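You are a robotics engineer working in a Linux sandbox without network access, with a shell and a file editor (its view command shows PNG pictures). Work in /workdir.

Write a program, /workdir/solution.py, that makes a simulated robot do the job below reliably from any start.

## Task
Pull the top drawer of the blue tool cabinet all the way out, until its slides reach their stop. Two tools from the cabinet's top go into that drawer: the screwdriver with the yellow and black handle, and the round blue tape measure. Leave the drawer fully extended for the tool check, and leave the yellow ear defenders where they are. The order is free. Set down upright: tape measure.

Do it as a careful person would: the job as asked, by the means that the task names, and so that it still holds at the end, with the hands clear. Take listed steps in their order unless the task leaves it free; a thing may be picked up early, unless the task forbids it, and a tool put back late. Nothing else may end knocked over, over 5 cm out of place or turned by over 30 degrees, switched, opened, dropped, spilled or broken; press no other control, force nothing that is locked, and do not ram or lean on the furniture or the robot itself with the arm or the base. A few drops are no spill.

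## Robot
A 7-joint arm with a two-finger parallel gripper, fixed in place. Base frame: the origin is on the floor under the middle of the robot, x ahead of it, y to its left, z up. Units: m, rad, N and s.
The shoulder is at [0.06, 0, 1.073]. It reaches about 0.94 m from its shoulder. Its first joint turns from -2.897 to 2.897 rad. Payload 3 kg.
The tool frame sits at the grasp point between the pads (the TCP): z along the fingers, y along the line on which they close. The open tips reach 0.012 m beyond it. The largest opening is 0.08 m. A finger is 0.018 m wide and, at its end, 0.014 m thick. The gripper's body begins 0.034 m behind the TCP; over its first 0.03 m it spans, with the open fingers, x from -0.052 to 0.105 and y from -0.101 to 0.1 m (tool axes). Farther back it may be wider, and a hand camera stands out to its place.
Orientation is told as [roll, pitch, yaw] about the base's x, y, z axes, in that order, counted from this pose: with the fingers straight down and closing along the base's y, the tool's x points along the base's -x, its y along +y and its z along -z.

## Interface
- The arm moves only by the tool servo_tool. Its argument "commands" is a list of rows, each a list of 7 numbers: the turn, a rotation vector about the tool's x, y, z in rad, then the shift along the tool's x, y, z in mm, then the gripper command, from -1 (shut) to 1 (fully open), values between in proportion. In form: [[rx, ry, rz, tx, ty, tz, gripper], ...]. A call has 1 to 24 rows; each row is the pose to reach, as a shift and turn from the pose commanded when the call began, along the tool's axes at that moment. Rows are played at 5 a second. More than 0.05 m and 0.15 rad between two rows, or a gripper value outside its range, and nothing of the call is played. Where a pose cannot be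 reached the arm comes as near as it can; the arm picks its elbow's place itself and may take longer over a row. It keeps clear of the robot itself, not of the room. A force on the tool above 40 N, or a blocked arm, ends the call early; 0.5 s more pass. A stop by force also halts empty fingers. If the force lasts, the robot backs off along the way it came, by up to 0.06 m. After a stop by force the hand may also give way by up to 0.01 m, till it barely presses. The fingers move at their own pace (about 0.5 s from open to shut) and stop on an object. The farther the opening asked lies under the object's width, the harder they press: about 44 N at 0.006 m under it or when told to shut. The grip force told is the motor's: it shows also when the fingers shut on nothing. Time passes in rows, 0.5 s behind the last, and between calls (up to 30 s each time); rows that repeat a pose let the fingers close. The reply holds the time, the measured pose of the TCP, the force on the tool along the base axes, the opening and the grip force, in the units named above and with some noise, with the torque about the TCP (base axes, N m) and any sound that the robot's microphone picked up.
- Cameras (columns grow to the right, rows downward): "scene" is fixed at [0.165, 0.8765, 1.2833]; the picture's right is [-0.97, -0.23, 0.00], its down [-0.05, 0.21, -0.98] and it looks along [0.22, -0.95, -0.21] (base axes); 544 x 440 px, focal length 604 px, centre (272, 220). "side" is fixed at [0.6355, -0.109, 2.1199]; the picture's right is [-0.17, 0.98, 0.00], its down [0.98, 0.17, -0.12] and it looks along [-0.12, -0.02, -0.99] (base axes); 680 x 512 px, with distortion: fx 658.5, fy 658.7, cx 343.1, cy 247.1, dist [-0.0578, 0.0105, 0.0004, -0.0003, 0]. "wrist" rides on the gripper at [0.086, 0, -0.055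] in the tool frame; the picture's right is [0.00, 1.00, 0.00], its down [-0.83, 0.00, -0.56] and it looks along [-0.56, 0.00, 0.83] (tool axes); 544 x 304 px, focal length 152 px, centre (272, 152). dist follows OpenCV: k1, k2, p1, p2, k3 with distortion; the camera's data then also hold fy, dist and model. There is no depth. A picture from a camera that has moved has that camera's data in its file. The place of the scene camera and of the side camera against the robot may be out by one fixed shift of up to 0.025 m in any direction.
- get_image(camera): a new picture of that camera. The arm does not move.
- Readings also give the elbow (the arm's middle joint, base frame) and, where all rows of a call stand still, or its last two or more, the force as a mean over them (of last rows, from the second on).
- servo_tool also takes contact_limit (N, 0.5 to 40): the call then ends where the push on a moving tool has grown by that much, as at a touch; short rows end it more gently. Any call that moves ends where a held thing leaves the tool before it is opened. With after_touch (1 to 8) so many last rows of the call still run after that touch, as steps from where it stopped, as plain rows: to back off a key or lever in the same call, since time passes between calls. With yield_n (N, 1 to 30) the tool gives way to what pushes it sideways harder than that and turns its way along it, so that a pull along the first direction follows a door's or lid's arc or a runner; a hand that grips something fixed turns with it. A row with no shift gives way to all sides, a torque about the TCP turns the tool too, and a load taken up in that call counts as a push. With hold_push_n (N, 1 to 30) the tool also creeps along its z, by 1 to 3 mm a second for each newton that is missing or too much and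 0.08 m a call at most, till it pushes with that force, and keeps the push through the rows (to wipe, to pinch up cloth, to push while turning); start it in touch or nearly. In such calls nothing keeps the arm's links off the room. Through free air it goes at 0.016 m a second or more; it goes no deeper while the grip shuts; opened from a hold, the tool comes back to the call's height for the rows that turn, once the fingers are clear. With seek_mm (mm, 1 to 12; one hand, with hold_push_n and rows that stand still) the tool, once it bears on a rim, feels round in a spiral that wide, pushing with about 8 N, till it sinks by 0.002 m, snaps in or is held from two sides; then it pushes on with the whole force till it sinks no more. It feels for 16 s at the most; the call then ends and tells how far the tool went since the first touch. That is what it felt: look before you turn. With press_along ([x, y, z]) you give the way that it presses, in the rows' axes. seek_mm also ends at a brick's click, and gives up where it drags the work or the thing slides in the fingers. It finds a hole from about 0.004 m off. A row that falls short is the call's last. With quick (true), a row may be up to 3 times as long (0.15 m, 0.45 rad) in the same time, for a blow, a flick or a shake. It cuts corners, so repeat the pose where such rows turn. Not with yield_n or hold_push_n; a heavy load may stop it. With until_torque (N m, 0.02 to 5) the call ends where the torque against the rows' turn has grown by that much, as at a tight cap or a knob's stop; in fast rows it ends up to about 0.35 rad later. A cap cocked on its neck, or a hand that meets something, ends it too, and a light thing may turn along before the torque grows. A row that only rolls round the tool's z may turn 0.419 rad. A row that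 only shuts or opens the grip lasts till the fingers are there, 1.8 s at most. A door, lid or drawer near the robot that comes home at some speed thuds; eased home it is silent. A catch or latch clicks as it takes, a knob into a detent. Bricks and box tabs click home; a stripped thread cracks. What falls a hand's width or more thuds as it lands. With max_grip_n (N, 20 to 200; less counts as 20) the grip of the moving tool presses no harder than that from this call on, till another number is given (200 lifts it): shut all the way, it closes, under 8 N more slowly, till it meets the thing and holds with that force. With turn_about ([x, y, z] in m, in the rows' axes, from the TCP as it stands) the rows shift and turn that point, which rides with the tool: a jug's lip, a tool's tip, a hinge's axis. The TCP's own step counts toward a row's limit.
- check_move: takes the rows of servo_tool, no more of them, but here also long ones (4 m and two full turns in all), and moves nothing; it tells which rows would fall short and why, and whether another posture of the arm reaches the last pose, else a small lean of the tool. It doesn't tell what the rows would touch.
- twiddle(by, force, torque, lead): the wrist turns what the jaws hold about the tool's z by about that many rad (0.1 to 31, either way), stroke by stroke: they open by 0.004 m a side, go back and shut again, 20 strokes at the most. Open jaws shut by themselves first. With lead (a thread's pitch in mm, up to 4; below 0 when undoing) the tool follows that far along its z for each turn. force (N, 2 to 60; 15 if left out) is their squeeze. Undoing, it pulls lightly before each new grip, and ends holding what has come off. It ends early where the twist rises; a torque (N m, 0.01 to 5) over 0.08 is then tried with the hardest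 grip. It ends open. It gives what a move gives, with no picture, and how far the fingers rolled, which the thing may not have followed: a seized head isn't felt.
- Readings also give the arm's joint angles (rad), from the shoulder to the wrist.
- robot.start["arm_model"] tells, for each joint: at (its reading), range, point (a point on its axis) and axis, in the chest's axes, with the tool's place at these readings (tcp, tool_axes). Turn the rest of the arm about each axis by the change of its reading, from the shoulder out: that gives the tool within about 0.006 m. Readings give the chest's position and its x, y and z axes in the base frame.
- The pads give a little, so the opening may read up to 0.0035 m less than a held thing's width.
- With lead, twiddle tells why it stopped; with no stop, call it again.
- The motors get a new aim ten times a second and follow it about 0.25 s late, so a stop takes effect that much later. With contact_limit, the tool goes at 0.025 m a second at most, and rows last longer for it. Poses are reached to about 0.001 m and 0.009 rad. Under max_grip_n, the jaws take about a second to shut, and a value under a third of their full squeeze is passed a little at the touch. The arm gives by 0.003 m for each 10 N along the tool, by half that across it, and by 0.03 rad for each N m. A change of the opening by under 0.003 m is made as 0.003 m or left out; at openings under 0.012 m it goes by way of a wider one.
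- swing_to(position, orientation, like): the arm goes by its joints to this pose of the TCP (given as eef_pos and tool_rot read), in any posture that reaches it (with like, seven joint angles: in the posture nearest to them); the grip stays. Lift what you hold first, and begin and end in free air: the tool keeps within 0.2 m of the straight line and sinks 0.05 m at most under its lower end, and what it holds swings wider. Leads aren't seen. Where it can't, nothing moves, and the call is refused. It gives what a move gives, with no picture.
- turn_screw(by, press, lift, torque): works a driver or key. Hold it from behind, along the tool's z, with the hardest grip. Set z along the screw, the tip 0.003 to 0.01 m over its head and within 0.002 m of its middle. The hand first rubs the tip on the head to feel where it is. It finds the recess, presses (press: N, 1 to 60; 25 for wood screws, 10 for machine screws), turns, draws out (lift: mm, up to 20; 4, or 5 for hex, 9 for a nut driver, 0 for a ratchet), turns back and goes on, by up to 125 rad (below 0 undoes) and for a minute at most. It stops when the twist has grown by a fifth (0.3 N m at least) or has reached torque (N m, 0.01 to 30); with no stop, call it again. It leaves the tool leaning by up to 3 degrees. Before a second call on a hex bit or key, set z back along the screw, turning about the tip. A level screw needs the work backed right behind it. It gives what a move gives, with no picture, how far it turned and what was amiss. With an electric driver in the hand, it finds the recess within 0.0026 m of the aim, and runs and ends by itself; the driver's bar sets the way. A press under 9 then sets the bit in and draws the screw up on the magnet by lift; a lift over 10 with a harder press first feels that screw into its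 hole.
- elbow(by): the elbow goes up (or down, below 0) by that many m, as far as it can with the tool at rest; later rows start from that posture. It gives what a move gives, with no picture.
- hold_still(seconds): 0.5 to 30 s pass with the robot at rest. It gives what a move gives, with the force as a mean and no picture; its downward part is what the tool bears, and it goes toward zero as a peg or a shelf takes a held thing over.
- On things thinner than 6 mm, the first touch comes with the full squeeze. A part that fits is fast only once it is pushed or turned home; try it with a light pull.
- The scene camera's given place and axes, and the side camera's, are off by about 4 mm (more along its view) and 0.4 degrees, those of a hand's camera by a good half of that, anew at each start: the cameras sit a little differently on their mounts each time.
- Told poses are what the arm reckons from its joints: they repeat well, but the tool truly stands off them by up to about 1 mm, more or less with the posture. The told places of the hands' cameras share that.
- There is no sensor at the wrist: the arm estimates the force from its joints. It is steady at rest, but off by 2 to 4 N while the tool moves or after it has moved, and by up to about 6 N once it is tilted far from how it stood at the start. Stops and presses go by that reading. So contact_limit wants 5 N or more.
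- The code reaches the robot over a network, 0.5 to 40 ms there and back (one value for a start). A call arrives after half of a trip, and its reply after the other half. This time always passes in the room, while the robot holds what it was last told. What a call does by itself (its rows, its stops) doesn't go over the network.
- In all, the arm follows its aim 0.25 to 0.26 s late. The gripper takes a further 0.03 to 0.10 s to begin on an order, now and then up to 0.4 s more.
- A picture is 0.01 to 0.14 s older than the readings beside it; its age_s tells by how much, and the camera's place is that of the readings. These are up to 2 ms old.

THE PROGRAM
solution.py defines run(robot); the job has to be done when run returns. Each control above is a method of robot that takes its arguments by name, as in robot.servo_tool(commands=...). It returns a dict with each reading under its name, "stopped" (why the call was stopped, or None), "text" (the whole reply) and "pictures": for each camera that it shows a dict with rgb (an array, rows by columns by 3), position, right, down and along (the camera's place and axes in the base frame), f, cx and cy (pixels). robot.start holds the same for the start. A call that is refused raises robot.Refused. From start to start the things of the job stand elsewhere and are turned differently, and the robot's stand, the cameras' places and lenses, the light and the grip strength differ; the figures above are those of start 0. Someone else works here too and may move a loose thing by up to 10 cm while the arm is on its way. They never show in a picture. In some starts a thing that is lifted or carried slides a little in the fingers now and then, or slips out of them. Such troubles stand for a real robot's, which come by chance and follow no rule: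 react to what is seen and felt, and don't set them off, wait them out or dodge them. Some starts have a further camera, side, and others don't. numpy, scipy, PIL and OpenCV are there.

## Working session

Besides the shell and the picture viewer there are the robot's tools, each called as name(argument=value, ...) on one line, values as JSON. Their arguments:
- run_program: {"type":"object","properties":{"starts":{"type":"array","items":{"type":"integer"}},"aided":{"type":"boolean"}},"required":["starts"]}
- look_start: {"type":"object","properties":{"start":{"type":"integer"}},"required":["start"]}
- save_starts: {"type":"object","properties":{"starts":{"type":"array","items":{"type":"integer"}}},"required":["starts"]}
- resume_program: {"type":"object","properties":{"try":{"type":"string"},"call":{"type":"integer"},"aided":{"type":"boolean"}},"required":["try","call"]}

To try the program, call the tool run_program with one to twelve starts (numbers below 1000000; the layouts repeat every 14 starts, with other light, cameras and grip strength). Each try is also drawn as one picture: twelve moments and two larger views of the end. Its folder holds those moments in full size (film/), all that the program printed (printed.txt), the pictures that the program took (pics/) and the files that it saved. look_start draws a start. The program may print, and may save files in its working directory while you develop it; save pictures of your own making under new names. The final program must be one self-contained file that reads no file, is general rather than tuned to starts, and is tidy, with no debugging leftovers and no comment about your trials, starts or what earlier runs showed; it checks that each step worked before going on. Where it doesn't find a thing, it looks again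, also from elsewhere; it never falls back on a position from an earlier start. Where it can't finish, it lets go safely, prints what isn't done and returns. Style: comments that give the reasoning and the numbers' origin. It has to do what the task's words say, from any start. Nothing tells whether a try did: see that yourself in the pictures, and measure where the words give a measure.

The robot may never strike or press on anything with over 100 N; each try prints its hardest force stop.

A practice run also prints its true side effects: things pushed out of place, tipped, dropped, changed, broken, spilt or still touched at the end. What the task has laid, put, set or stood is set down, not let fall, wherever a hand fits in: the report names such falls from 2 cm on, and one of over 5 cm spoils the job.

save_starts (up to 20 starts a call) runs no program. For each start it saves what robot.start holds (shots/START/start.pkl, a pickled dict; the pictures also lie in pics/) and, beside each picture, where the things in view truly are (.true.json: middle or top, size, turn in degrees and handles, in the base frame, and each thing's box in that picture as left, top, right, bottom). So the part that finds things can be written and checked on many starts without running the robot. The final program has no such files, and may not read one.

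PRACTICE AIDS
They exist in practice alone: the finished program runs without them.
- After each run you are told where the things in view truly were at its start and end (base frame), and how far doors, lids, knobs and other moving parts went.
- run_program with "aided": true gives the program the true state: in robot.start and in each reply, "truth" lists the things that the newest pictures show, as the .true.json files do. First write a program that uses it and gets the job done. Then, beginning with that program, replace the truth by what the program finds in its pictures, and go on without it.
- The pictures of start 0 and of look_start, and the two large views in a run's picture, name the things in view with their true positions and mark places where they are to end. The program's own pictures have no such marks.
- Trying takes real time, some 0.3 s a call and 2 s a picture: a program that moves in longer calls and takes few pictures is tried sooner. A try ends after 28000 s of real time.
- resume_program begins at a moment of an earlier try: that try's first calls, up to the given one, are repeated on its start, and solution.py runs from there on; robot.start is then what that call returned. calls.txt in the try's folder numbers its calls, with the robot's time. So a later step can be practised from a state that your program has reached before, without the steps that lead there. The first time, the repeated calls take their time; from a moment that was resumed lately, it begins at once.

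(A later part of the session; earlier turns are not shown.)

```bash
cd /workdir && cat src/30_arm.py src/40_plan.py
```

```text
# ---------------------------------------------------------------- the arm

DOWN = np.diag([-1.0, 1, -1, 1])     # the tool's pose at roll, pitch and yaw 0


class Arm:
    """The robot's controls, in terms of poses in the base frame."""

    def __init__(self, robot):
        self.robot, self.jaws = robot, FULL_OPENING
        self._take(robot.start)

    def _take(self, reply):
        self.tool = pose(reply["eef_pos"], Rotation.from_euler("xyz", reply["tool_rot"]).as_rotvec()) @ DOWN
        self.joints, self.opening = np.array(reply["joint angles"]), reply["opening"]
        self.stopped = reply["stopped"]

    def _call(self, control, **arguments):
        try:
            return control(**arguments)
        except self.robot.Refused as refusal:
            raise Setback(f"the robot refused a call ({refusal})") from refusal

    def _rows(self, poses):
        local = np.linalg.inv(self.tool) @ poses
        grip = np.full(len(local), 2 * self.jaws / FULL_OPENING - 1)
        return np.column_stack([turn_of(local[:, :3, :3]), 1000 * local[:, :3, 3], grip]).tolist()

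    def travel(self, target, speed, **options):
        """Go straight towards a pose, easing in and out. Tells whether a stop cut it short."""
        shift, turn = difference(self.tool, target)
        # Rows are played 5 a second, may turn 0.15 rad, and easing makes the middle ones 1.5 times as long.
        count = int(1.5 * max(5 * length(shift) / speed, length(turn) / 0.13)) + 1
        times = np.arange(1, count + 1)[:, None] / count
        poses = between(self.tool, target, times ** 2 * (3 - 2 * times))
        for part in np.array_split(poses, (count + 23) // 24):
            self._take(self._call(self.robot.servo_tool, commands=self._rows(part), **options))
            if self.stopped:
                return True
        return False

    def move(self, target, speed=0.2):
        """A movement through free air."""
        if self.travel(target, speed) or gap(self.tool, target) > 0.012:
            raise Setback(f"the arm did not get where it was sent ({self.stopped})")

    def feel(self, target, limit=6.0, expected=0.0):
        """Creep towards a pose until a touch. Gives the way that is left.

        The force is only estimated and drifts by 4 N, so a stop that leaves more way
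        than expected counts only if it comes again at the same place.
        """
        left = np.inf
        for _ in range(8):
            touched = self.travel(target, 0.04, contact_limit=limit)
            before, left = left, length(target[:3, 3] - self.tool[:3, 3])
            if not touched or left < expected + 0.002 or before - left < 0.001:
                break
        return left

    def set_jaws(self, opening):
        self.jaws = opening
        self._take(self._call(self.robot.servo_tool, commands=self._rows(np.array([self.tool] * 2))))

    def grips(self, width):
        """Whether the shut jaws stand on something of about that width."""
        return self.jaws == 0 and abs(self.opening - width) < 0.007

    def swing(self, target, joints):
        orientation = Rotation.from_matrix((target @ DOWN)[:3, :3]).as_euler("xyz")
        self._take(self._call(self.robot.swing_to, position=target[:3, 3].tolist(),
                              orientation=orientation.tolist(), like=joints.tolist()))
        if gap(self.tool, target) > 0.012:
            raise Setback(f"the arm did not swing to its place ({self.stopped})")

    def can_follow(self, poses):
        """The robot's own verdict on a path; it also knows its stand and its camera mast."""
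        reply = self._call(self.robot.check_move, commands=self._rows(np.array(poses)))
        return reply["text"].startswith("every row is in reach")

    def picture(self):
        """A picture is up to 0.14 s old, so the arm comes to rest first."""
        self._take(self._call(self.robot.hold_still, seconds=0.5))
        return self._call(self.robot.get_image, camera="wrist")["pictures"]["wrist"]


class Linkage:
    """The arm's kinematics, for many postures at once."""

    def __init__(self, start):
        model, chest = start["arm_model"], pose(start["chest position"])
        chest[:3, :3] = np.transpose(start["chest axes"])
        self.at = np.array(model["at"])
        self.low, self.high = np.transpose(model["range"])
        self.points = apply(chest, np.array(model["point"]))
        self.axes = np.array(model["axis"]) @ chest[:3, :3].T
        self.axes /= length(self.axes)[:, None]
        self.tool = pose(model["tcp"], Rotation.from_matrix(np.transpose(model["tool_axes"])).as_rotvec())
        self.tool = chest @ self.tool
        self.shoulder = self.points[1]

    def forward(self, joints):
        """The tool's pose, and each joint's point and axis."""
        link, points, axes = pose(np.zeros((len(joints), 3))), [], []
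        for point, axis, angle in zip(self.points, self.axes, (joints - self.at).T[..., None, None]):
            points.append(link[:, :3, :3] @ point + link[:, :3, 3])
            axes.append(link[:, :3, :3] @ axis)
            cross = np.cross(np.eye(3), axis)
            link[:, :3, :3] = link[:, :3, :3] @ (np.eye(3) + np.sin(angle) * cross
                                                 + (1 - np.cos(angle)) * (cross @ cross))
            link[:, :3, 3] = points[-1] - link[:, :3, :3] @ point
        return link @ self.tool, np.stack(points, 1), np.stack(axes, 1)

    def step(self, joints, targets, free=1.0):
        """One step towards the targets by the least joint motion, as the robot's servo takes it."""
        tool, points, axes = self.forward(joints)
        slopes = np.concatenate([np.cross(axes, tool[:, None, :3, 3] - points), axes], -1) * free
        error = np.hstack(difference(tool, targets))[..., None]
        change = (slopes @ np.linalg.solve(np.swapaxes(slopes, 1, 2) @ slopes + 1e-4 * np.eye(6), error))[..., 0]
        return joints + change / np.maximum(1, abs(change).max(1, keepdims=True) / 0.5)

    def postures(self, targets):
        """Several postures for each target, from elbow left to elbow right, and whose they are.

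        The first joint is held in each, which leaves one solution near the first guess.
        """
        owners, swivel, wrist = lattice(range(len(targets)), [0, -0.2, 0.2, -0.45, 0.45, -0.8, 0.8, -1.2, 1.2],
                                        [-1, 1]).T
        owners = owners.astype(int)
        targets = targets[owners]
        x, y, _ = (targets[:, :3, 3] - WRIST * targets[:, :3, 2] - self.shoulder).T
        joints = np.column_stack(np.broadcast_arrays(np.arctan2(y, x) + swivel, 0.5, -swivel, 1.7, wrist, 2.0, -0.8))
        middle = (self.low[6] + self.high[6]) / 2
        for _ in range(16):
            joints = self.step(joints, targets, free=np.arange(7)[:, None] > 0)
            joints[:, 6] = (joints[:, 6] - middle + np.pi) % (2 * np.pi) - np.pi + middle
            joints[:, :6] = np.clip(joints[:, :6], self.low[:6], self.high[:6])
        distinct = np.unique(np.column_stack([owners, joints.round(1)]), axis=0, return_index=True)[1]
        return joints[distinct], owners[distinct]


# ---------------------------------------------------------------- planning

class Scene:
    """What stands in the way, as a height map in the cabinet's frame and the distance to it."""

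    CELL, CORNER, SIZE = 0.004, np.array([-0.480, -0.420, 0.850]), (251, 211, 51)

    def __init__(self, frame, extension, points=np.empty((0, 3))):
        """The points lie on the loose things; all under a point counts as filled."""
        self.frame, self.inverse, self.extension = frame, np.linalg.inv(frame), extension
        u, v, z = np.meshgrid(*[c + self.CELL * np.arange(n) for c, n in zip(self.CORNER, self.SIZE)],
                              indexing="ij", sparse=True)

        def box(back, front, side):
            return (u > back - 0.002) & (u < front + 0.002) & (abs(v) < side + 0.002)

        heights = np.select(
            [box(-DEPTH, 0, WIDTH / 2) & ~box(RIM + 0.004 - DEPTH, -RIM - 0.004, WIDTH / 2 - RIM - 0.004),
             box(extension - FRONT_THICK, extension, FRONT_V) | box(extension, extension + PULL_OUT, PULL_V),
             box(0, extension, FRONT_V) & (abs(v) > INSIDE_V - 0.002),
             box(-DEPTH, 0, BAR_V) & (abs(v) > WIDTH / 2)],
            [RIM_Z, FRONT_Z, WALL_Z, BAR_Z])[..., 0]
        cells = np.clip(self._cells(points).round().astype(int), 0, np.subtract(self.SIZE, 1))
        np.maximum.at(heights, (cells[:, 0], cells[:, 1]), points[:, 2])
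        self.field = ndimage.distance_transform_edt(z > heights[..., None] + 0.003, self.CELL).astype(np.float32)

    def _cells(self, points):
        return (apply(self.inverse, points) - self.CORNER) / self.CELL

    def distance(self, points):
        """To the nearest obstacle. The mat and the drawer's floor are none."""
        cells = self._cells(points)
        within = np.clip(cells, 0, np.subtract(self.SIZE, 1))
        return np.hypot(ndimage.map_coordinates(self.field, np.moveaxis(within, -1, 0), order=1),
                        self.CELL * length(cells - within))

    def floor(self, points):
        """The height of the mat or the drawer's floor under the points."""
        u, v, _ = np.moveaxis(apply(self.inverse, points), -1, 0)
        return np.where(u < 0, MAT_Z, FLOOR_Z) * ((u > -DEPTH) & (u < self.extension) & (abs(v) < WIDTH / 2))

    def room(self, centres, radii):
        """The least gap round a set of balls. Heights are well known, so a floor's gap counts fourfold."""
        return np.minimum(self.distance(centres) - radii,
                          4 * (centres[..., 2] - radii - self.floor(centres))).min(-1)


def balls(points, radius=0.0):
    return np.column_stack([points, np.broadcast_to(radius, len(points))])


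# The gripper's body as the robot's description and touches on the mat give it: the palm,
# behind it the wider part with the camera, and the arm's last link with its knob.
BODY = np.vstack([balls(lattice(np.linspace(-0.028, 0.028, 5), np.linspace(-0.097, 0.097, 13), [-0.039]), 0.005),
                  balls(lattice([-0.048, 0.048, 0.066, 0.084, 0.101], np.linspace(-0.097, 0.097, 13), [-0.054]), 0.005),
                  balls([(0, 0, -0.11), (0, 0, -0.16), (0, 0, -WRIST), (-0.042, -0.042, -0.125), (0.08, 0, -0.08)],
                        [0.05, 0.05, 0.06, 0.035, 0.03])])


def hand(*openings):
    """The gripper as balls in the tool frame, with the fingers at each of the openings."""
    fingers = [finger_corners(opening, side) for opening in openings for side in (-1, 1)]
    return np.vstack([BODY] + [balls(np.vstack([corners, corners[:4].mean(0)])) for corners in fingers])


BARRED = 100.0


def shy(value, least, ample):
    """The cost of a margin: nothing when it is ample, 1 at the least allowed, and barred below."""
    return ((ample - np.minimum(value, ample)) / (ample - least)) ** 2 + BARRED * (value < least)


def cheapest(costs, count):
    """The indices of the lowest costs that are not barred."""
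    order = np.argsort(costs)[:count]
    return order[costs[order] < BARRED]


# spins: turns of the hand about the thing's z that bring the jaws across it; width: what the
# jaws read on it; alongs, raises: where the TCP may be from its origin, the best place first.
Grip = namedtuple("Grip", "spins width opening alongs raises")
# The palm, 34 mm behind the TCP, has to clear the tape measure's top; the finger tips have to
# stay off the floor beside the screwdriver, and may have to stay above the rim.
BY_FACES = Grip((0, np.pi), 0.032, 0.062, [0], [0.010, 0.016])
BY_ENDS = Grip((-np.pi / 2, np.pi / 2), 0.069, FULL_OPENING, [0], [0.006])
BY_HANDLE = Grip((0, np.pi), 0.032, 0.051, [0.006, -0.012, 0.020], [0.002, 0.005, 0.008])

# A path is a list of tool poses, and joints is the posture in which to begin it.
Plan = namedtuple("Plan", "joints path")
Transfer = namedtuple("Transfer", "joints path grip held")

PULL_OPENING = 0.060
STANDOFF = 0.085    # before and after a grasp: the finger tips then clear even the ear defenders


class Planner:
    """Chooses among ways of doing a step by rehearsing them on the arm's model."""

    def __init__(self, arm, linkage):
        self.arm, self.linkage = arm, linkage
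        self.random = np.random.default_rng(0)

    def overreach(self, poses):
        """How much farther out the wrist is than the arm reaches in comfort, and which way that is."""
        outward = poses[..., :3, 3] - WRIST * poses[..., :3, 2] - self.linkage.shoulder
        # With the elbow still bent by 0.8 rad the arm spans 0.68 m; the last link adds 0.088.
        reach = np.sqrt(np.maximum(0.68 ** 2 - outward[..., 2] ** 2, 0.01)) + 0.085
        outward = outward * (1, 1, 0)
        return length(outward) - reach, outward / length(outward)[..., None]

    def raised(self, poses, heights):
        """The poses raised, and drawn in where that would stretch the arm farther than it was."""
        allowed = np.maximum(self.overreach(poses)[0], 0)
        poses = shifted(poses, np.asarray(heights)[..., None] * Z)
        excess, outward = self.overreach(poses)
        return shifted(poses, -np.maximum(excess - allowed, 0)[..., None] * outward)

    def aloft(self, poses):
        """The poses raised to where a swing, which may sink 0.05 m, clears the ear defenders (1.042)."""
        lowest = apply(poses, hand(FULL_OPENING)[:, :3])[..., 2].min(-1)
        return self.raised(poses, np.maximum(1.12 - lowest, 0))

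    def strain(self, scene, joints, targets=None, load=None):
        """The cost of postures. The load is what rides with the tool; with none only the first link counts."""
        linkage = self.linkage
        tool, points, axes = linkage.forward(joints)
        shoulder, elbow, wrist = points[:, 1], points[:, 3], points[:, 4]
        margins = np.minimum(joints - linkage.low, linkage.high - joints)
        cost = shy(margins, 0.1, 0.6).sum(1) + shy(joints[:, 3], 0.58, 1.0) / 2
        cost += ramp(elbow[:, 2] - shoulder[:, 2], 0.25, -0.05) ** 2
        if targets is not None:
            cost += BARRED * (gap(tool, targets) > 0.004)
        # The robot's stand and camera mast, seen from above, reach 0.25 m back from the shoulder.
        ends = np.stack([wrist, tool[:, :3, 3]], 1) - shoulder[:, None]
        cost += shy(np.hypot(ends[..., 0] - np.clip(ends[..., 0], -0.25, 0), ends[..., 1]).min(1), 0.19, 0.32)
        # The first link bulges to one side at the drawer's height, and the drawer may end close to it.
        bulge = shoulder - 0.022 * axes[:, 1] - 0.15 * Z
        cost += 3 * shy(scene.distance(bulge[:, None])[:, 0] - 0.056, 0.0005, 0.012)
        if load is not None:
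            limb = np.stack([elbow, (elbow + wrist) / 2, wrist + 0.06 * axes[:, 5], wrist - 0.06 * axes[:, 5]], 1)
            cost += shy(scene.room(limb, 0.065), 0.005, 0.05)
            cost += 2 * shy(scene.room(apply(tool, load[:, :3]), load[:, 3]), 0.0015, 0.022)
        return cost

    def rehearse(self, scene, joints, start, end, load):
        """The postures at the end of a straight movement, and its cost: the worst moment and the joints' way."""
        shift, turn = difference(start, end)
        count = int(max(length(shift).max() / 0.03, length(turn).max() / 0.15)) + 1
        worst, way = 0, 0
        for share in np.arange(1, count + 1) / count:
            targets = shifted(turned(start, share * turn), share * shift)
            before, joints = joints, self.linkage.step(self.linkage.step(joints, targets), targets)
            worst = np.maximum(worst, self.strain(scene, joints, targets, load))
            way = way + length(joints - before)
        return joints, worst + 0.2 * way

    def swing_cost(self, scene, joints):
        """A swing from where the arm stands, taken as even turns of all joints."""
        change, load = joints - self.arm.joints, hand(FULL_OPENING)[::3]
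        strains = [self.strain(scene, self.arm.joints + share * change, load=load) for share in (0.2, 0.4, 0.6, 0.8)]
        return np.minimum(np.max(strains, 0), 10) / 2 + 0.1 * length(change)

    def viewpoints(self, scene, target, height, bearing):
        """Poses and postures that show a point from that height, best with the camera off towards the bearing."""
        sides, leans = lattice(np.arange(16) * np.pi / 8, [0.2, 0.45, 0.8, 1.2]).T
        # The camera is 0.085 m beside and 0.055 m above the TCP and looks across the fingers.
        poses = pose(target, (sides + np.pi)[:, None] * Z) @ DOWN @ pose(
            np.column_stack(np.broadcast_arrays(height * leans - 0.085, 0, 0.055 - height)))
        joints, owners = self.linkage.postures(poses)
        costs = (self.strain(scene, joints, poses[owners], BODY[::3])
                 + (3 * (1 - np.cos(sides - bearing)) + 4 * (leans - 0.45) ** 2)[owners])
        best = cheapest(costs, 100)
        order = best[cheapest(costs[best] + self.swing_cost(scene, joints[best]), 100)] if len(best) else best
        return [Plan(joints[i], [poses[owners[i]]]) for i in self._first_of_each(order, owners)]

    @staticmethod
    def _first_of_each(order, owners):
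        return order[np.sort(np.unique(owners[order], return_index=True)[1])]

    def pulls(self, scenes):
        """Ways to pinch the pull's lip, one jaw above the other, and draw it out; the best first.

        The scenes show the drawer at stages of its way, from where it is to its stop.
        """
        scene, opened, outward = scenes[0], scenes[-1], scenes[0].frame[:3, 0]
        along, yaw, side = lattice(np.linspace(-0.24, 0.24, 9), [-0.3, 0, 0.3], [-1, 1]).T
        level = np.array([tool_pose((0, 0, 0), -X, sign * Y) for sign in side])
        # With the TCP on the lip, 4 mm inside the pull's edge, the pads have 8 mm to spare each way.
        places = np.column_stack(np.broadcast_arrays(scene.extension + PULL_OUT - 0.004, along, LIP_Z))
        grasps = scene.frame @ pose(places, yaw[:, None] * Z) @ level
        joints, owners = self.linkage.postures(grasps)
        costs = self.strain(scene, joints, grasps[owners], BODY) + (16 * along ** 2 + 6 * yaw ** 2)[owners]
        best = cheapest(costs, 500)
        if not len(best):
            return []
        joints, owners, costs, grasps = joints[best], owners[best], costs[best], grasps[owners[best]]
        before = shifted(grasps, 0.05 * outward)
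        hover = self.aloft(before)
        start, costs = self._chain(joints, costs, grasps, [(scene, before, BODY), (scene, hover, BODY)])
        legs = [(stage, shifted(grasps, (stage.extension - scene.extension) * outward), None) for stage in scenes[1:]]
        after = shifted(legs[-1][1], 0.04 * outward)
        legs += [(opened, after, BODY), (opened, self.aloft(after), BODY)]
        costs = self._chain(joints, costs, grasps, legs)[1] + self.swing_cost(scene, start)
        paths = np.stack([hover, before, grasps] + [end for _, end, _ in legs], 1)
        return [Plan(start[i], paths[i]) for i in self._first_of_each(cheapest(costs, len(costs)), owners)]

    def _chain(self, joints, costs, start, legs):
        for scene, end, load in legs:
            joints, cost = self.rehearse(scene, joints, start, end, load)
            start, costs = end, costs + cost
        return joints, costs

    def grasps(self, scene, thing, grip):
        """Grasps of a thing where it lies: postures, poses, the thing's pose in the hand, costs.

        The hand may pitch freely about the jaws' line. For reach or room it may also
        roll a little, and then the thing rolls along as the jaws shut.
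        """
        spin, pitch, roll, along, rise = lattice(grip.spins, np.arange(24) * np.pi / 12,
                                                 np.arange(-3, 4) * 0.12, grip.alongs, grip.raises).T[..., None]
        across = pose(along * X, spin * Z)
        fingers = DOWN @ pose(turn=pitch * Y) @ pose(-rise * Z)
        poses, upright = thing @ across @ pose(turn=roll * X) @ fingers, across @ fingers
        tilts = np.arccos(np.clip([-poses[:, 2, 2], -upright[:, 2, 2]], -1, 1))
        costs = (2 * (tilts ** 2).sum(0) + BARRED * (tilts.max(0) > 1.06)
                 + (3 * abs(roll) + 25 * roll ** 2 + 30 * abs(along - grip.alongs[0]) + 120 * (rise - grip.raises[0]))[:, 0])
        load = hand(grip.opening, grip.width)
        room = scene.room(apply(poses, load[:, :3]), load[:, 3])
        best = cheapest(costs + 6 * shy(room, 0.0015, 0.015) + 40 * np.maximum(self.overreach(poses)[0], 0), 40)
        if not len(best):
            raise Setback("there is no room for the fingers")
        joints, owners = self.linkage.postures(poses[best])
        owners = best[owners]
        costs = costs[owners] + 4 * shy(room[owners], 0.0015, 0.015) + self.strain(scene, joints, poses[owners], load)
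        best = cheapest(costs, 150)
        if not len(best):
            raise Setback("no grasp is within reach")
        return joints[best], poses[owners[best]], np.linalg.inv(upright[owners[best]]), costs[best]

    def goals(self, scene, shape):
        """Poses in which the thing stands free in the drawer, and their costs."""
        u, v, yaw = lattice(np.arange(0.04, scene.extension - 0.04, 0.015), np.arange(-0.27, 0.271, 0.015),
                            np.arange(24) * np.pi / 12).T
        poses = scene.frame @ pose(np.column_stack([u, v, np.full_like(u, FLOOR_Z)]), yaw[:, None] * Z) @ shape.rests[0]
        points = apply(poses, shape.coarse.points)
        costs = 3 * shy(scene.distance(points).min(-1), 0.010, 0.035) + BARRED * (scene.floor(points) != FLOOR_Z).any(-1)
        best = cheapest(costs, len(costs))
        if not len(best):
            raise Setback("there is no room in the drawer")
        return poses[best], costs[best]

    def transfers(self, scene, shape, thing):
        """Ways to take a thing from where it lies and stand it in the drawer; the best first."""
        on_face = abs(thing[2, 1]) > 0.7
        grip = BY_HANDLE if shape is SCREWDRIVER else BY_ENDS if on_face else BY_FACES
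        empty, gripping = hand(grip.opening), hand(grip.width)
        joints, grasps, helds, costs = self.grasps(scene, thing, grip)
        above = grasps @ pose(-STANDOFF * Z)
        hovers = self.aloft(above)
        starts, costs = self._chain(joints, costs, grasps, [(scene, above, empty), (scene, hovers, empty)])
        costs = costs + self.swing_cost(scene, starts)

        # Grasps and goals are paired at random and sifted by what is quick to tell.
        goals, goal_costs = self.goals(scene, shape)
        g, p = self.random.integers(len(grasps), size=40000), self.random.integers(len(goals), size=40000)
        places = goals[p] @ np.linalg.inv(helds[g])
        shift, turn = difference(grasps[g], places)
        pair_costs = costs[g] + goal_costs[p]
        rough = pair_costs + 2 * length(shift) + 0.3 * length(turn) + 60 * np.maximum(self.overreach(places)[0], 0)
        best = cheapest(rough + self.random.gumbel(0, 0.5, len(rough)), 6000)
        room = scene.room(apply(places[best], empty[:, :3]), empty[:, 3])
        best = best[cheapest(rough[best] + 4 * shy(room, 0.005, 0.022) + self.random.gumbel(0, 0.3, len(best)), 150)]
        if not len(best):
            raise Setback("there is no room for the hand in the drawer")

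        # A thing is carried as low as its way allows, so that a slip does little harm.
        best, lifts = lattice(best, [0.04, 0.06, 0.11]).T
        best = best.astype(int)
        g, places, costs = g[best], places[best], pair_costs[best] + 12 * lifts
        lifted = self.raised(grasps[g], lifts)
        over = self.raised(places, lifts + scene.floor(thing[None, :3, 3]) - FLOOR_Z)
        away = places @ pose(-STANDOFF * Z)
        _, costs = self._chain(joints[g], costs, grasps[g],
                               [(scene, lifted, gripping), (scene, over, gripping), (scene, places, gripping),
                                (scene, away, empty), (scene, self.aloft(away), empty)])
        carried = between(lifted, over, np.linspace(0, 1, 30)[:, None, None]) @ helds[g]
        costs += 4 * shy(scene.room(apply(carried, shape.coarse.points), 0).min(0), 0.008, 0.025)
        paths = np.stack([hovers[g], above[g], grasps[g], lifted, over, places], 1)
        return [Transfer(starts[g[i]], paths[i], grip, helds[g[i]])
                for i in self._first_of_each(cheapest(costs, len(costs)), g)]
```

```bash
cd /workdir && cat src/50_job.py dev/90_debug.py dev/ev.py dev/p1.py dev/t2.py dev/mont.py
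```

```text
# ---------------------------------------------------------------- the job

TOP_SPOTS = lattice(np.arange(0.02 - DEPTH, -0.015, 0.01), np.arange(-0.32, 0.325, 0.01), [MAT_Z])
DRAWER_SPOTS = lattice(np.arange(0.0, 0.345, 0.01), np.arange(-0.28, 0.285, 0.01), [FLOOR_Z])
CONTENTS_HEIGHT = 0.033     # what already lies in the drawer is no higher than a screwdriver's handle
FOUND = 0.25                # the things match by 0.4 to 0.8, other places by 0.1 at most


class Job:
    """Look, do the next thing that is missing, look again."""

    def __init__(self, robot):
        self.arm = Arm(robot)
        self.linkage = Linkage(robot.start)
        self.planner = Planner(self.arm, self.linkage)
        picture, tool, opening = robot.start["pictures"]["wrist"], self.arm.tool, self.arm.opening
        self.mount = camera_mount(View(picture, tool, opening), opening)
        self.top_views = [View(picture, tool, opening, self.mount)]
        self.frame, self.extension, self.stop_felt = None, 0.0, False
        self.things, self.set_down_here = {}, set()
        self.contents = np.ones(len(DRAWER_CELLS), bool)
        self.surveys = 0

    # ------------------------------------------------------------ getting about

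    def scene(self, extension=None, without=(), reserved=()):
        """The cabinet and all that is known to be on it and in it; before it is found, nothing."""
        if self.frame is None:
            return Scene(pose(10 * X), 0.0)
        points = [apply(place, shape.fine.points) for shape, place in self.things.items() if shape not in without]
        low = np.vstack([apply(self.frame, DRAWER_CELLS[self.contents & self.drawer_is_out()]), *reserved])
        low[:, 2] = FLOOR_Z + CONTENTS_HEIGHT
        return Scene(self.frame, self.extension if extension is None else extension, np.vstack(points + [low]))

    def rise(self):
        aloft = self.planner.aloft(self.arm.tool)
        if gap(self.arm.tool, aloft) > 0.004:
            self.arm.move(aloft)

    def swing_to_first(self, plans):
        """Swing to the start of the first plan that the robot, too, finds it can follow."""
        self.rise()
        for plan in plans[:8]:
            try:
                self.arm.swing(plan.path[0], plan.joints)
                if len(plan.path) == 1 or self.arm.can_follow(plan.path[1:]):
                    return plan
            except Setback:
                self.rise()
        raise Setback("the arm has no way to get there")

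    # ------------------------------------------------------------ looking

    def look(self):
        picture = self.arm.picture()
        return View(picture, self.arm.tool, self.arm.opening, self.mount)

    def look_at(self, target, height, turns):
        """Pictures of a point from the robot's side of it, each from so much farther round."""
        x, y, _ = self.linkage.shoulder - target
        scene, views = self.scene(), []
        for turn in turns:
            self.swing_to_first(self.planner.viewpoints(scene, target, height, np.arctan2(y, x) + turn))
            views.append(self.look())
        return views

    def look_at_top(self, turn=0.0):
        # From 0.33 m up the wide lens takes in the whole top.
        return self.look_at(apply(self.frame, TOP_SPOTS).mean(0), 0.33, (turn - 0.6, turn + 0.6))

    def find_cabinet(self):
        """Guess from the first picture, confirm from above; failing that, look all round."""
        views, shoulder = list(self.top_views), self.linkage.shoulder
        for bearing in (None, 0.0, 1.1, -1.1, 2.1, -2.1):
            if bearing is not None:
                spot = shoulder + (0.6 * np.cos(bearing), 0.6 * np.sin(bearing), MAT_Z - shoulder[2])
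                views += self.look_at(spot, 0.36, [0])
            frame, seen = fit_cabinet(guess_cabinet(views, shoulder), views)
            if (seen > 0.2).sum() >= 2:
                self.frame = frame
                self.top_views = self.look_at_top()
                self.frame, seen = fit_cabinet(guess_cabinet(self.top_views, shoulder), self.top_views)
                if (seen > 0.5).sum() >= 3:
                    return
                self.frame, views = None, views + self.top_views
        raise Setback("the blue cabinet is not to be seen")

    def survey(self, turn):
        """Measure the drawer and, once it is out, find the loose things and the room in it."""
        drawer_views = self.look_at(apply(self.frame, DRAWER_SPOTS).mean(0), 0.38, (turn - 0.6, turn + 0.6))
        self.extension = np.clip(drawer_extension(self.frame, drawer_views), 0, TRAVEL)
        if not self.drawer_is_out():
            return
        self.top_views = self.top_views[-2:] + self.look_at_top(turn)
        self.frame = fit_cabinet(self.frame, self.top_views)[0]
        views = {MAT_Z: self.top_views[-2:], FLOOR_Z: drawer_views}
        # The plainest thing comes first, and each that is found is blanked out for the next.
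        for shape in (DEFENDERS, SCREWDRIVER, TAPE):
            place = self.locate(shape, views)
            if place is None:
                self.things.pop(shape, None)
                continue
            self.things[shape] = place
            outline = apply(place, shape.fine.points[shape.fine.colours != DARK])
            views = {level: [view.without(outline) for view in views[level]] for level in views}
        self.contents = drawer_contents(self.frame, views[FLOOR_Z], self.contents)

    def locate(self, shape, views):
        """Where a thing is now: where it last was, or else anywhere on the top or in the drawer."""
        if shape in self.things:
            last = self.things[shape]
            found = fit(shape, last, views[MAT_Z if last[2, 3] > MAT_Z else FLOOR_Z])
            if found.match > 0.5:
                return found.pose
        found = max((search(shape, apply(self.frame, spots), views[spots[0, 2]])
                     for spots in (TOP_SPOTS, DRAWER_SPOTS)), key=lambda sighting: sighting.match)
        return found.pose if found.match > FOUND else None

    def drawer_is_out(self):
        # The pictures measure the drawer to about 2 mm.
        return self.stop_felt and self.extension > TRAVEL - 0.005

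    def lies_right(self, shape):
        """Whether a thing was last seen in the drawer, the tape measure upright."""
        if shape not in self.things:
            return False
        place = self.things[shape]
        return place[2, 3] < WALL_Z and (shape is not TAPE or place[2, 2] > 0.95)

    # ------------------------------------------------------------ the drawer

    def pull_drawer(self):
        arm, outward, way = self.arm, self.frame[:3, 0], TRAVEL - self.extension
        scenes = [self.scene(extension) for extension in np.linspace(self.extension, TRAVEL, 4)]
        _, before, grasp, *_ = self.swing_to_first(self.planner.pulls(scenes)).path
        self.stop_felt = False
        arm.set_jaws(PULL_OPENING)
        arm.move(before)
        try:
            if arm.feel(grasp) > 0.008:
                raise Setback("the fingers met something before the pull")
            arm.set_jaws(0)
            if not arm.grips(LIP_HEIGHT):
                raise Setback("the jaws missed the pull")
            gripped_at = arm.tool
            if way > 0.025:
                # One smooth stroke, so that nothing rolls about inside; the hand gives way to the slides.
                arm.travel(shifted(gripped_at, (way - 0.02) * outward), 0.12, yield_n=8)
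            if arm.grips(LIP_HEIGHT):
                # 12 N more is well over the drawer's drag and under what even a weak grip holds.
                rest = way - (arm.tool[:3, 3] - gripped_at[:3, 3]) @ outward
                left = arm.feel(shifted(arm.tool, (rest + 0.02) * outward), limit=12, expected=0.021)
                self.stop_felt = 0.002 < left < 0.03 and arm.grips(LIP_HEIGHT)
            self.extension = min(self.extension + (arm.tool[:3, 3] - gripped_at[:3, 3]) @ outward, TRAVEL)
            if not self.stop_felt:
                raise Setback("the drawer's stop was not felt")
        finally:
            arm.set_jaws(PULL_OPENING)
            arm.move(shifted(arm.tool, 0.04 * outward), 0.1)

    # ------------------------------------------------------------ the tools

    def room_for(self, shape, before):
        """What the hand and a tool will need of the drawer once another tool has gone in."""
        try:
            plans = self.planner.transfers(self.scene(without=(shape, before)), shape, self.things[shape])
        except Setback:
            return []
        return [np.vstack([apply(plan.path[-1], hand(plan.grip.opening)[:, :3]),
                           apply(plan.path[-1] @ plan.held, shape.fine.points)]) for plan in plans[:1]]

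    def approach(self, shape, reserved):
        """Get the open hand above a thing. Gives the plan, and the grasp as a last look corrects it."""
        for _ in range(3):
            assumed, scene = self.things[shape], self.scene(without=[shape], reserved=reserved)
            plan = self.swing_to_first(self.planner.transfers(scene, shape, assumed))
            self.arm.set_jaws(plan.grip.opening)
            self.arm.move(plan.path[1])
            view = self.look()
            found = fit(shape, assumed, [view])
            if found.match < FOUND:
                raise Setback(f"the {shape.name} is no longer where it was")
            for other, place in self.things.items():
                if other is not shape and is_gone(other, place, view):
                    raise Setback(f"the {other.name} is no longer where it was")
            self.things[shape] = found.pose
            self.frame = fit_cabinet(self.frame, self.top_views + [view])[0]
            grasp, load = found.pose @ np.linalg.inv(assumed) @ plan.path[2], hand(plan.grip.opening, plan.grip.width)
            room = self.scene(without=[shape]).room(apply(grasp, load[:, :3]), load[:, 3])
            if gap(grasp, plan.path[2]) < 0.02 and room > 0.001:
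                return plan, grasp
        raise Setback(f"the {shape.name} does not stay in one place")

    def slide_in_hand(self, shape, plan):
        """How the hand has to shift and pitch to make up for the thing's slide between the pads."""
        view, tool = self.look(), self.arm.tool
        self.check_grip(shape, plan)
        x, y, z = tool[:3, :3].T
        found = fit(shape, tool @ plan.held, [view], shifts=(x, z), turns=(y,))
        return plan.held @ np.linalg.inv(found.pose) @ tool if found.match > FOUND else np.eye(4)

    def check_grip(self, shape, plan):
        if not self.arm.grips(plan.grip.width):
            raise Setback(f"the {shape.name} is not between the jaws")

    def set_down(self, place):
        """Lower the held thing until it stands. Tells whether that was about where it should."""
        if self.arm.tool[2, 3] - place[2, 3] > 0.06:
            self.arm.move(shifted(place, 0.045 * Z), 0.12)
        return self.arm.feel(shifted(place, -0.025 * Z), expected=0.028) < 0.040

    def let_go(self, opening):
        """Open the jaws and draw the fingers back; empty jaws open only once they are clear."""
        if self.arm.opening > 0.004:
            self.arm.set_jaws(opening)
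        self.arm.move(self.arm.tool @ pose(-STANDOFF * Z), 0.1)
        self.arm.set_jaws(FULL_OPENING)

    def stow(self, shape, reserved):
        arm = self.arm
        plan, grasp = self.approach(shape, reserved)
        lifted, over, place = plan.path[3:]
        arm.move(grasp @ pose(-STANDOFF * Z), 0.1)
        way_back = []
        try:
            if arm.feel(grasp) > 0.004:
                raise Setback(f"the fingers met something beside the {shape.name}")
            arm.set_jaws(0)
            self.check_grip(shape, plan)
            self.set_down_here.discard(shape)
            way_back.append(shifted(grasp, lifted[:3, 3] - plan.path[2][:3, 3]))
            arm.move(way_back[-1], 0.08)
            slide = self.slide_in_hand(shape, plan)
            if gap(slide, np.eye(4)) > 0.04:
                raise Setback(f"the {shape.name} sits badly in the hand")
            arm.move(over @ slide, 0.2)
            way_back.append(arm.tool)
            slide = self.slide_in_hand(shape, plan)
            if not self.set_down(place @ slide):
                raise Setback(f"the {shape.name} met something above the drawer's floor")
            self.check_grip(shape, plan)
            self.things[shape] = arm.tool @ np.linalg.inv(slide) @ plan.held
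            self.set_down_here.add(shape)
        except Setback:
            # What is still in the hand goes back to where it came from.
            if way_back and arm.opening > 0.004:
                for waypoint in reversed(way_back):
                    arm.move(waypoint, 0.1)
                self.set_down(grasp)
            raise
        finally:
            self.let_go(plan.grip.opening)

    # ------------------------------------------------------------ all of it

    def undone(self):
        missing = [] if self.drawer_is_out() else ["the drawer is not out at its stop"]
        return missing + [f"the {shape.name} is not {'upright ' * (shape is TAPE)}in the drawer"
                          for shape in (TAPE, SCREWDRIVER) if not self.lies_right(shape)]

    def work(self):
        self.find_cabinet()
        # The tape measure goes first: it is high enough to be in the way of a hand on the screwdriver.
        failures, turn = {TAPE: 0, SCREWDRIVER: 0}, 0.0
        for round_number in range(14):
            try:
                self.survey(turn)
                if not self.drawer_is_out():
                    self.pull_drawer()
                    continue
                # A tool that only slipped into its place is taken up and set down properly, if that can be done.
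                waiting = [shape for shape in failures if not self.lies_right(shape)
                           or shape not in self.set_down_here and failures[shape] < 3]
                if not waiting:
                    return
                if any(shape not in self.things for shape in waiting):
                    turn = (-1) ** round_number * (0.5 + 0.1 * round_number)
                waiting = [shape for shape in waiting if shape in self.things]
                if waiting:
                    shape = min(waiting, key=lambda candidate: failures[candidate] // 2)
                    failures[shape] += 1
                    both = shape is TAPE and SCREWDRIVER in waiting
                    self.stow(shape, self.room_for(SCREWDRIVER, TAPE) if both else [])
            except Setback as setback:
                print(f"Setback: {setback}; looking again.")
        self.survey(0.0)


def run(robot):
    job = Job(robot)
    try:
        job.work()
        job.rise()
    except Setback as setback:
        print(f"Stopped: {setback}.")
    missing = job.undone()
    print("Not done: " + "; ".join(missing) + "." if missing else
          "Done: the drawer is out at its stop, with the screwdriver and the upright tape measure in it.")


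# ---- development logging
import pickle, time
np.set_printoptions(precision=3, suppress=True, linewidth=220)
_run, _LOG, _J = run, [], []
def _uv(T):
    d = np.linalg.inv(_J[0].frame if _J[0].frame is not None else np.eye(4)) @ T
    return np.r_[d[:3, 3], np.arctan2(d[1, 0], d[0, 0])].round(4).tolist()
def _wrap(cls, name, after):
    f = getattr(cls, name)
    def g(self, *a, **k):
        r = f(self, *a, **k); after(self, r, *a, **k); return r
    setattr(cls, name, g)
_wrap(Job, '__init__', lambda s, r, *a: (_J.append(s), print('mount', s.mount * 1000)))
def _pic(s, r):
    _LOG.append(dict(picture=r, tool=s.tool, opening=s.opening, mount=_J[0].mount, frame=_J[0].frame, things={k.name: v for k, v in _J[0].things.items()}))
_wrap(Arm, 'picture', _pic)
_N = [0]
_call0 = Arm._call
def _call1(self, control, **k):
    _N[0] += 1
    try: r = _call0(self, control, **k)
    except Setback as e: print('  #%d refused' % _N[0], str(e)[:300]); raise
    if r.get('stopped'): print('  #%d stopped: %s | at %s F %s open %s' % (_N[0], str(r['stopped'])[:110], r['eef_pos'], r['force'], r['opening']))
    if r.get('sound') or 'thud' in r['text']: print('  #%d SOUND' % _N[0], r['text'][-200:])
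    if 'commands' in k and 'eef_pos' not in r and not r['text'].startswith('every row'): print('  check:', r['text'][:300])
    return r
Arm._call = _call1
_wrap(Arm, 'swing', lambda s, r, t, j: print('  #%d swing' % _N[0], s.joints, 'off %.2f' % abs(s.joints - j).max()))
_wrap(Arm, 'feel', lambda s, r, t, **k: print('  #%d feel left %.4f' % (_N[0], r), k, s.joints))
_wrap(Arm, 'set_jaws', lambda s, r, o: o == 0 and print('  #%d shut' % _N[0], s.opening))
_wrap(Job, 'find_cabinet', lambda s, r: print('cabinet', s.frame[:2, 3], np.degrees(np.arctan2(s.frame[1, 0], s.frame[0, 0])).round(2)))
_wrap(Job, 'survey', lambda s, r, t: print('#%d survey ext %.4f' % (_N[0], s.extension), s.frame[:2, 3], {k.name: (v[:3, 3].round(3).tolist(), round(float(np.degrees(np.arctan2(v[1, 0], v[0, 0]))))) for k, v in s.things.items()}, 'contents', s.contents.sum(), 'cpu %.0f' % time.process_time()))
_wrap(Job, 'slide_in_hand', lambda s, r, *a: print('  #%d slide' % _N[0], r[:3, 3] * 1000, np.degrees(turn_of(r[:3, :3])).round(1), s.arm.opening))
def _app(s, r, shape, res):
    p, g = r; rel = np.linalg.inv(s.things[shape]) @ g
    print('  #%d approach' % _N[0], shape.name, s.things[shape][:3, 3], 'corr', difference(p.path[2], g)[0] * 1000, np.degrees(difference(p.path[2], g)[1][2]).round(1), 'dir', rel[:3, 2], 'at', rel[:3, 3] * 1000, 'lift %.2f' % (p.path[3][2, 3] - p.path[2][2, 3]), 'from', _uv(s.things[shape]), 'goal', _uv(p.path[-1] @ p.held))
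_wrap(Job, 'approach', _app)
_fit0, _search0, _IN = fit, search, []
def fit(shape, *a, **k):
    r = _fit0(shape, *a, **k)
    if not _IN: print('    fit', shape.name, '%.2f' % r.match)
    return r
def search(shape, *a):
    _IN.append(1); r = _search0(shape, *a); _IN.pop(); print('    search', shape.name, '%.2f' % r.match, r.pose[:3, 3], 'up %.0f' % r.pose[2, 2]); return r
def run(robot):
    try: _run(robot)
    finally: pickle.dump(_LOG, open('log.pkl', 'wb'))
import sys,glob,pickle,time,json
sys.path.insert(0,'/workdir/dev')
import numpy as np
G={}
exec(''.join(open(f).read() for f in sorted(glob.glob('/workdir/src/[1234]*.py'))),G); globals().update(G)
def view_of(c,opening=0.08,cal=True):
    ax=np.array([c['right'],c['down'],c['along']]); y=ax[0]; A=np.array([[0,1,0],[-0.827,0,-0.5623],[-0.5623,0,0.827]])
    R=ax.T@A; U,_,V=np.linalg.svd(R); R=U@V; T=np.eye(4); T[:3,:3]=R; T[:3,3]=c['position']-R@[0.0851,-0.0008,-0.0548]
    v=View(c,T,opening)
    if cal is False: return v
    return View(c,T,opening,camera_mount(v,opening) if cal is True else cal)
def true_frame(D):
    u=np.array(D['axis']);u/=np.linalg.norm(u);h=np.array(D['handles'][0])-u*(0.032+D['now']);h[2]=0
    return pose(h,np.arctan2(u[1],u[0])*Z)
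def err(F,T):
    d=np.linalg.inv(T)@F; return np.r_[d[:2,3]*1000,np.degrees(np.arctan2(d[1,0],d[0,0]))].round(1)
def spots_of(F,drawer=False):
    s=lattice(np.arange(-DEPTH+0.02,-0.015,0.01),np.arange(-0.32,0.325,0.01),[MAT_Z])
    if drawer: s=np.vstack([s,lattice(np.arange(0,0.345,0.01),np.arange(-0.28,0.285,0.01),[FLOOR_Z])])
    return apply(F,s)
from ev import *
import types
np.set_printoptions(precision=2,suppress=True,linewidth=200)
def layout(i):
    th={}
    for k in (i,i+14,i+28):
        for f in glob.glob(f'/workdir/shots/{k}/pics/*.true.json'):
            for t in json.load(open(f))['things']: th.setdefault(t['name'],t)
    s=pickle.load(open(f'/workdir/shots/{i}/start.pkl','rb')); F=true_frame(th['top tool cabinet drawer']); P={}
    t=th['tape measure']; P[TAPE]=pose(t['centre'],np.radians(t['yaw'])*Z)
    t=th['flat screwdriver']; P[SCREWDRIVER]=pose(t['handles'][0],np.radians(t['yaw'])*Z)
    if 'ear defenders' in th: t=th['ear defenders']; P[DEFENDERS]=pose(t['centre'],np.radians(t['yaw'])*Z)@pose((0,-0.05,0))
    return s,F,P
def contents(F): return apply(F,np.vstack([lattice(u+np.arange(-0.016,0.017,0.004),np.arange(-0.005,0.205,0.004),[FLOOR_Z+0.033]) for u in (0.094,0.164,0.234)]))
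def uv(F,T): d=np.linalg.inv(F)@T; return np.r_[d[:3,3],np.arctan2(d[1,0],d[0,0])]
if __name__=='__main__':
  for i in map(int,sys.argv[1:]):
    s,F,P=layout(i); arm=types.SimpleNamespace(joints=np.array(s['joint angles'])); L=Linkage(s); pl=Planner(arm,L)
    pts=lambda ex=None:[apply(p,sh.fine.points) for sh,p in P.items() if sh is not ex]
    t0=time.time(); A=Scene(F,0,np.vstack(pts())); B=Scene(F,TRAVEL,np.vstack(pts())); t1=time.time()
    print('==',i,'robot at',apply(np.linalg.inv(F),L.shoulder[None])[0],round(t1-t0,1))
    c=apply(F,np.array([[-0.23,0,MAT_Z]]))[0]; b=np.arctan2(*(L.shoulder-c)[1::-1]); vp=pl.viewpoints(A,c,0.33,b+0.6); t2=time.time(); print(' view',len(vp),uv(F,vp[0][0]),vp[0][1],round(t2-t1,1)); arm.joints=vp[0][1]
    pu=pl.pulls(A,B); t3=time.time(); print(' pull',len(pu),round(t3-t2,1))
    for p in pu[:2]: print('   ',uv(F,p.grasp),p.joints)
    arm.joints=pl.viewpoints(B,c,0.33,b+0.6)[0][1]
    for sh in (TAPE,SCREWDRIVER):
        t0=time.time(); S=Scene(F,TRAVEL,np.vstack(pts(sh)+[contents(F)]))
        try: tr=pl.transfers(S,sh,P[sh])
        except Setback as e: print('  ',sh.name,e); continue
        print(' ',sh.name,uv(F,P[sh]),len(tr),round(time.time()-t0,1))
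        if tr:
            p=tr[0]; print('    grasp',(np.linalg.inv(P[sh])@p.grasp)[:3,2],(np.linalg.inv(P[sh])@p.grasp)[:3,3]*1000,'lift',p.lift,'goal',uv(F,p.place@p.held),p.joints); P[sh]=p.place@p.held
from ev import *
# crops round the tape: picture, evidence, model
def crop(c,v,P,sh,half=0.06,n=200):
    px,d=v.project(P[:3,3]); r=half*v.focal[0]/d; s=n/(2*r)
    M=np.array([[s,0,n/2-s*px[0]],[0,s,n/2-s*px[1]]])
    im=cv2.warpAffine((255*(c['rgb']/255.)**0.7).astype(np.uint8),M,(n,n),flags=cv2.INTER_CUBIC)
    e=(v.evidence+1)/2; e=np.dstack([e[...,BROWN],e[...,YELLOW],e[...,BLUE]]); e=cv2.warpAffine((255*e).astype(np.uint8),M,(n,n),flags=cv2.INTER_LINEAR)
    mo=im.copy(); pts=apply(P,sh.fine.points); nr=sh.fine.normals@P[:3,:3].T; vis=((v.origin-pts)*nr).sum(1)>0
    for p,col in zip(v.project(pts)[0][vis],sh.fine.colours[vis]):
        q=M@[*p,1]; cv2.circle(mo,(int(q[0]),int(q[1])),1,{BLUE:(0,255,255),BROWN:(255,0,0),YELLOW:(255,255,0)}.get(col,(255,255,255)),-1)
    return np.vstack([im,e,mo])[...,::-1]
if __name__=='__main__':
    L=pickle.load(open('/workdir/runs/005_start13/log.pkl','rb')); print([l[0] for l in L]); out=[]
    for l in L[:9]:
        tr={t['name']:t for t in l[3]['truth']}
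        if 'tape measure' not in tr: continue
        t=tr['tape measure']; P=pose(t['centre'],np.radians(t['yaw'])*Z); out.append(crop(l[2],view_of(l[2]),P,TAPE))
    row2=[]
    for st in (0,2,3,4,5,6,7):
        L=pickle.load(open(f'/workdir/runs/004_start{st}/log.pkl','rb')); t={t['name']:t for t in L[1][3]['truth']}['tape measure']; P=pose(t['centre'],np.radians(t['yaw'])*Z)
        row2.append(crop(L[1][2],view_of(L[1][2]),P,TAPE))
    while len(row2)<len(out): row2.append(0*row2[0])
    cv2.imwrite('/workdir/pics/z.png',np.vstack([np.hstack(out),np.hstack(row2)]))
import sys,cv2,numpy as np
# usage: mont.py cols scale files...
cols=int(sys.argv[1]); s=float(sys.argv[2]); ims=[]
for f in sys.argv[3:]:
    im=cv2.imread(f); im=cv2.resize(im,None,fx=s,fy=s,interpolation=cv2.INTER_CUBIC if s>1 else cv2.INTER_AREA); im=(255*(im/255.)**0.8).astype(np.uint8)
    cv2.putText(im,f.split('/')[-1][:-4],(4,14),0,0.5,(0,0,255),1); ims.append(im)
H=max(i.shape[0] for i in ims); W=max(i.shape[1] for i in ims)
ims=[cv2.copyMakeBorder(i,0,H-i.shape[0],0,W-i.shape[1],0) for i in ims]
while len(ims)%cols: ims.append(np.zeros_like(ims[0]))
cv2.imwrite('/workdir/pics/z.png',np.vstack([np.hstack(ims[i:i+cols]) for i in range(0,len(ims),cols)]))
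```

```bash
cd /workdir && ls runs runs/008_start1 && cat runs/008_start1/printed.txt | cut -c1-260 | grep -v swing | head -150; nproc
```

```text
runs:
002_start1
003_start1
004_start0
004_start2
004_start3
004_start4
004_start5
004_start6
004_start7
005_start13
006_start5
008_start1

runs/008_start1:
calls.txt
film
film.png
log.pkl
pics
printed.txt
solution.py
mount [ 1.2 -1.2  4.4]
cabinet [0.54  0.399] -180.0
#12 survey ext 0.0000 [0.54  0.399] {} contents 13112 cpu 2
  #17 feel left 0.0004 {} [ 1.087  0.553 -0.042  2.105 -2.032  1.319  1.148]
  #18 shut 0.0238
  #20 stopped: stopped in row 7: the force on the tool changed by as much as was asked; the commanded pose now lies on the ro | at [0.135, 0.4584, 0.9165] F [2.6, -5.5, 0.3] open 0.0238
  #20 feel left 0.0199 {'limit': 12, 'expected': 0.021} [ 1.513  0.51   0.37   2.25  -1.382  1.843  1.208]
    search ear defenders 0.52 [0.728 0.502 1.001] up 1
    search ear defenders 0.18 [0.569 0.122 0.893] up 1
    search screwdriver 0.65 [0.689 0.101 0.975] up 1
    search screwdriver -0.15 [0.444 0.226 0.867] up 1
    search tape measure 0.53 [0.802 0.295 0.994] up 0
    search tape measure 0.00 [0.18  0.139 0.886] up 0
#35 survey ext 0.3735 [0.54  0.399] {'ear defenders': ([0.728, 0.502, 1.001], 22), 'screwdriver': ([0.689, 0.101, 0.975], 47), 'tape measure': ([0.802, 0.295, 0.994], 2)} contents 801 cpu 11
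Setback: no grasp is within reach; looking again.
    fit ear defenders 0.52
    fit screwdriver 0.60
    fit tape measure 0.50
#47 survey ext 0.3735 [0.54  0.399] {'ear defenders': ([0.729, 0.501, 1.001], 23), 'screwdriver': ([0.689, 0.101, 0.975], 47), 'tape measure': ([0.803, 0.295, 0.994], 3)} contents 753 cpu 15
Setback: no grasp is within reach; looking again.
    fit ear defenders 0.52
    fit screwdriver 0.62
    fit tape measure 0.50
    search tape measure 0.51 [0.803 0.295 0.993] up 1
    search tape measure -0.02 [0.191 0.375 0.886] up 0
#59 survey ext 0.3735 [0.54  0.399] {'ear defenders': ([0.729, 0.501, 1.001], 22), 'screwdriver': ([0.689, 0.102, 0.975], 47), 'tape measure': ([0.803, 0.295, 0.993], 4)} contents 761 cpu 23
    fit screwdriver 0.68
  #65 approach screwdriver [0.69  0.104 0.975] corr [0.963 1.55  0.   ] -1.3 dir [ 0.  0. -1.] at [20.  0.  2.] lift 0.06 from [-0.1492, 0.2956, 0.9755, -2.3485] goal [0.1601, -0.0896, 0.8675, -1.3089]
  #67 feel left 0.0007 {} [ 0.344  0.415 -0.185  1.754  0.091  0.983 -0.668]
  #68 shut 0.031
    fit screwdriver 0.45
  #71 slide [-3.526  0.     1.676] [ 0.  -5.8  0. ] 0.031
    fit screwdriver 0.39
  #74 slide [-4.595  0.     2.44 ] [-0.  -6.7 -0. ] 0.031
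  #76 stopped: stopped in row 10: the force on the tool changed by as much as was asked; the commanded pose now lies on the r | at [0.3741, 0.5126, 0.8693] F [0.2, -1.9, -1.6] open 0.031
  #76 feel left 0.0272 {'expected': 0.028} [ 0.806  0.424  0.204  2.093  0.007  0.555 -0.853]
    fit ear defenders 0.56
    fit screwdriver 0.61
    fit tape measure 0.50
    search tape measure 0.51 [0.802 0.295 0.994] up 0
    search tape measure -0.01 [0.192 0.376 0.886] up 0
#92 survey ext 0.3735 [0.54  0.399] {'ear defenders': ([0.729, 0.501, 1.001], 23), 'screwdriver': ([0.379, 0.489, 0.87], 107), 'tape measure': ([0.802, 0.295, 0.994], 3)} contents 856 cpu 32
Setback: no grasp is within reach; looking again.
    fit ear defenders 0.57
    fit screwdriver 0.65
    fit tape measure 0.47
    search tape measure 0.47 [0.803 0.294 0.994] up 0
    search tape measure 0.00 [0.18  0.139 0.886] up 0
#104 survey ext 0.3735 [0.54  0.399] {'ear defenders': ([0.728, 0.5, 1.001], 23), 'screwdriver': ([0.378, 0.489, 0.87], 107), 'tape measure': ([0.803, 0.294, 0.994], 0)} contents 834 cpu 39
Setback: no grasp is within reach; looking again.
    fit ear defenders 0.54
    fit screwdriver 0.58
    fit tape measure 0.48
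    search tape measure 0.47 [0.802 0.294 0.994] up 0
    search tape measure 0.00 [0.18  0.139 0.886] up 0
#116 survey ext 0.3735 [0.54  0.399] {'ear defenders': ([0.728, 0.501, 1.001], 23), 'screwdriver': ([0.379, 0.49, 0.87], 108), 'tape measure': ([0.802, 0.294, 0.994], 2)} contents 811 cpu 45
Setback: no grasp is within reach; looking again.
    fit ear defenders 0.55
    fit screwdriver 0.61
    fit tape measure 0.51
#128 survey ext 0.3735 [0.54  0.399] {'ear defenders': ([0.728, 0.501, 1.001], 23), 'screwdriver': ([0.379, 0.49, 0.87], 107), 'tape measure': ([0.803, 0.295, 0.994], 2)} contents 800 cpu 47
Setback: no grasp is within reach; looking again.
    fit ear defenders 0.56
    fit screwdriver 0.62
    fit tape measure 0.53
#140 survey ext 0.3735 [0.54  0.399] {'ear defenders': ([0.728, 0.5, 1.001], 23), 'screwdriver': ([0.38, 0.49, 0.87], 108), 'tape measure': ([0.803, 0.295, 0.994], 4)} contents 820 cpu 49
Setback: no grasp is within reach; looking again.
    fit ear defenders 0.55
    fit screwdriver 0.62
    fit tape measure 0.45
    search tape measure 0.45 [0.803 0.296 0.993] up 1
    search tape measure 0.00 [0.593 0.12  0.885] up 1
#152 survey ext 0.3735 [0.54  0.399] {'ear defenders': ([0.728, 0.501, 1.001], 23), 'screwdriver': ([0.38, 0.49, 0.87], 108), 'tape measure': ([0.803, 0.296, 0.993], 4)} contents 821 cpu 55
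    fit tape measure 0.64
  #158 approach tape measure [0.802 0.295 0.993] corr [-0.939 -0.292  0.   ] -0.4 dir [ 0.259 -0.    -0.966] at [-2.588  0.     9.659] lift 0.04 from [-0.2616, 0.104, 0.9935, -3.0787] goal [0.2649, -0.1798, 0.8855, -0.5236]
  #160 feel left 0.0009 {} [ 0.415  0.735 -0.03   1.23  -0.073  0.925  0.365]
  #161 shut 0.0321
    fit tape measure 0.04
  #164 slide [0. 0. 0.] [0. 0. 0.] 0.0321
    fit tape measure -0.04
  #168 slide [0. 0. 0.] [0. 0. 0.] 0.0319
  #170 stopped: stopped in row 10: the force on the tool changed by as much as was asked; the commanded pose now lies on the r | at [0.2783, 0.5789, 0.8947] F [1.0, -2.8, -2.1] open 0.0319
  #170 feel left 0.0246 {'expected': 0.028} [ 0.585  0.51   0.607  1.986 -0.037  0.698 -1.464]
    fit ear defenders 0.55
    fit screwdriver 0.58
    fit tape measure 0.53
#186 survey ext 0.3735 [0.54  0.399] {'ear defenders': ([0.728, 0.501, 1.001], 23), 'screwdriver': ([0.38, 0.489, 0.87], 107), 'tape measure': ([0.277, 0.582, 0.885], 154)} contents 846 cpu 60
Done: the drawer is out at its stop, with the screwdriver and the upright tape measure in it.
2
```

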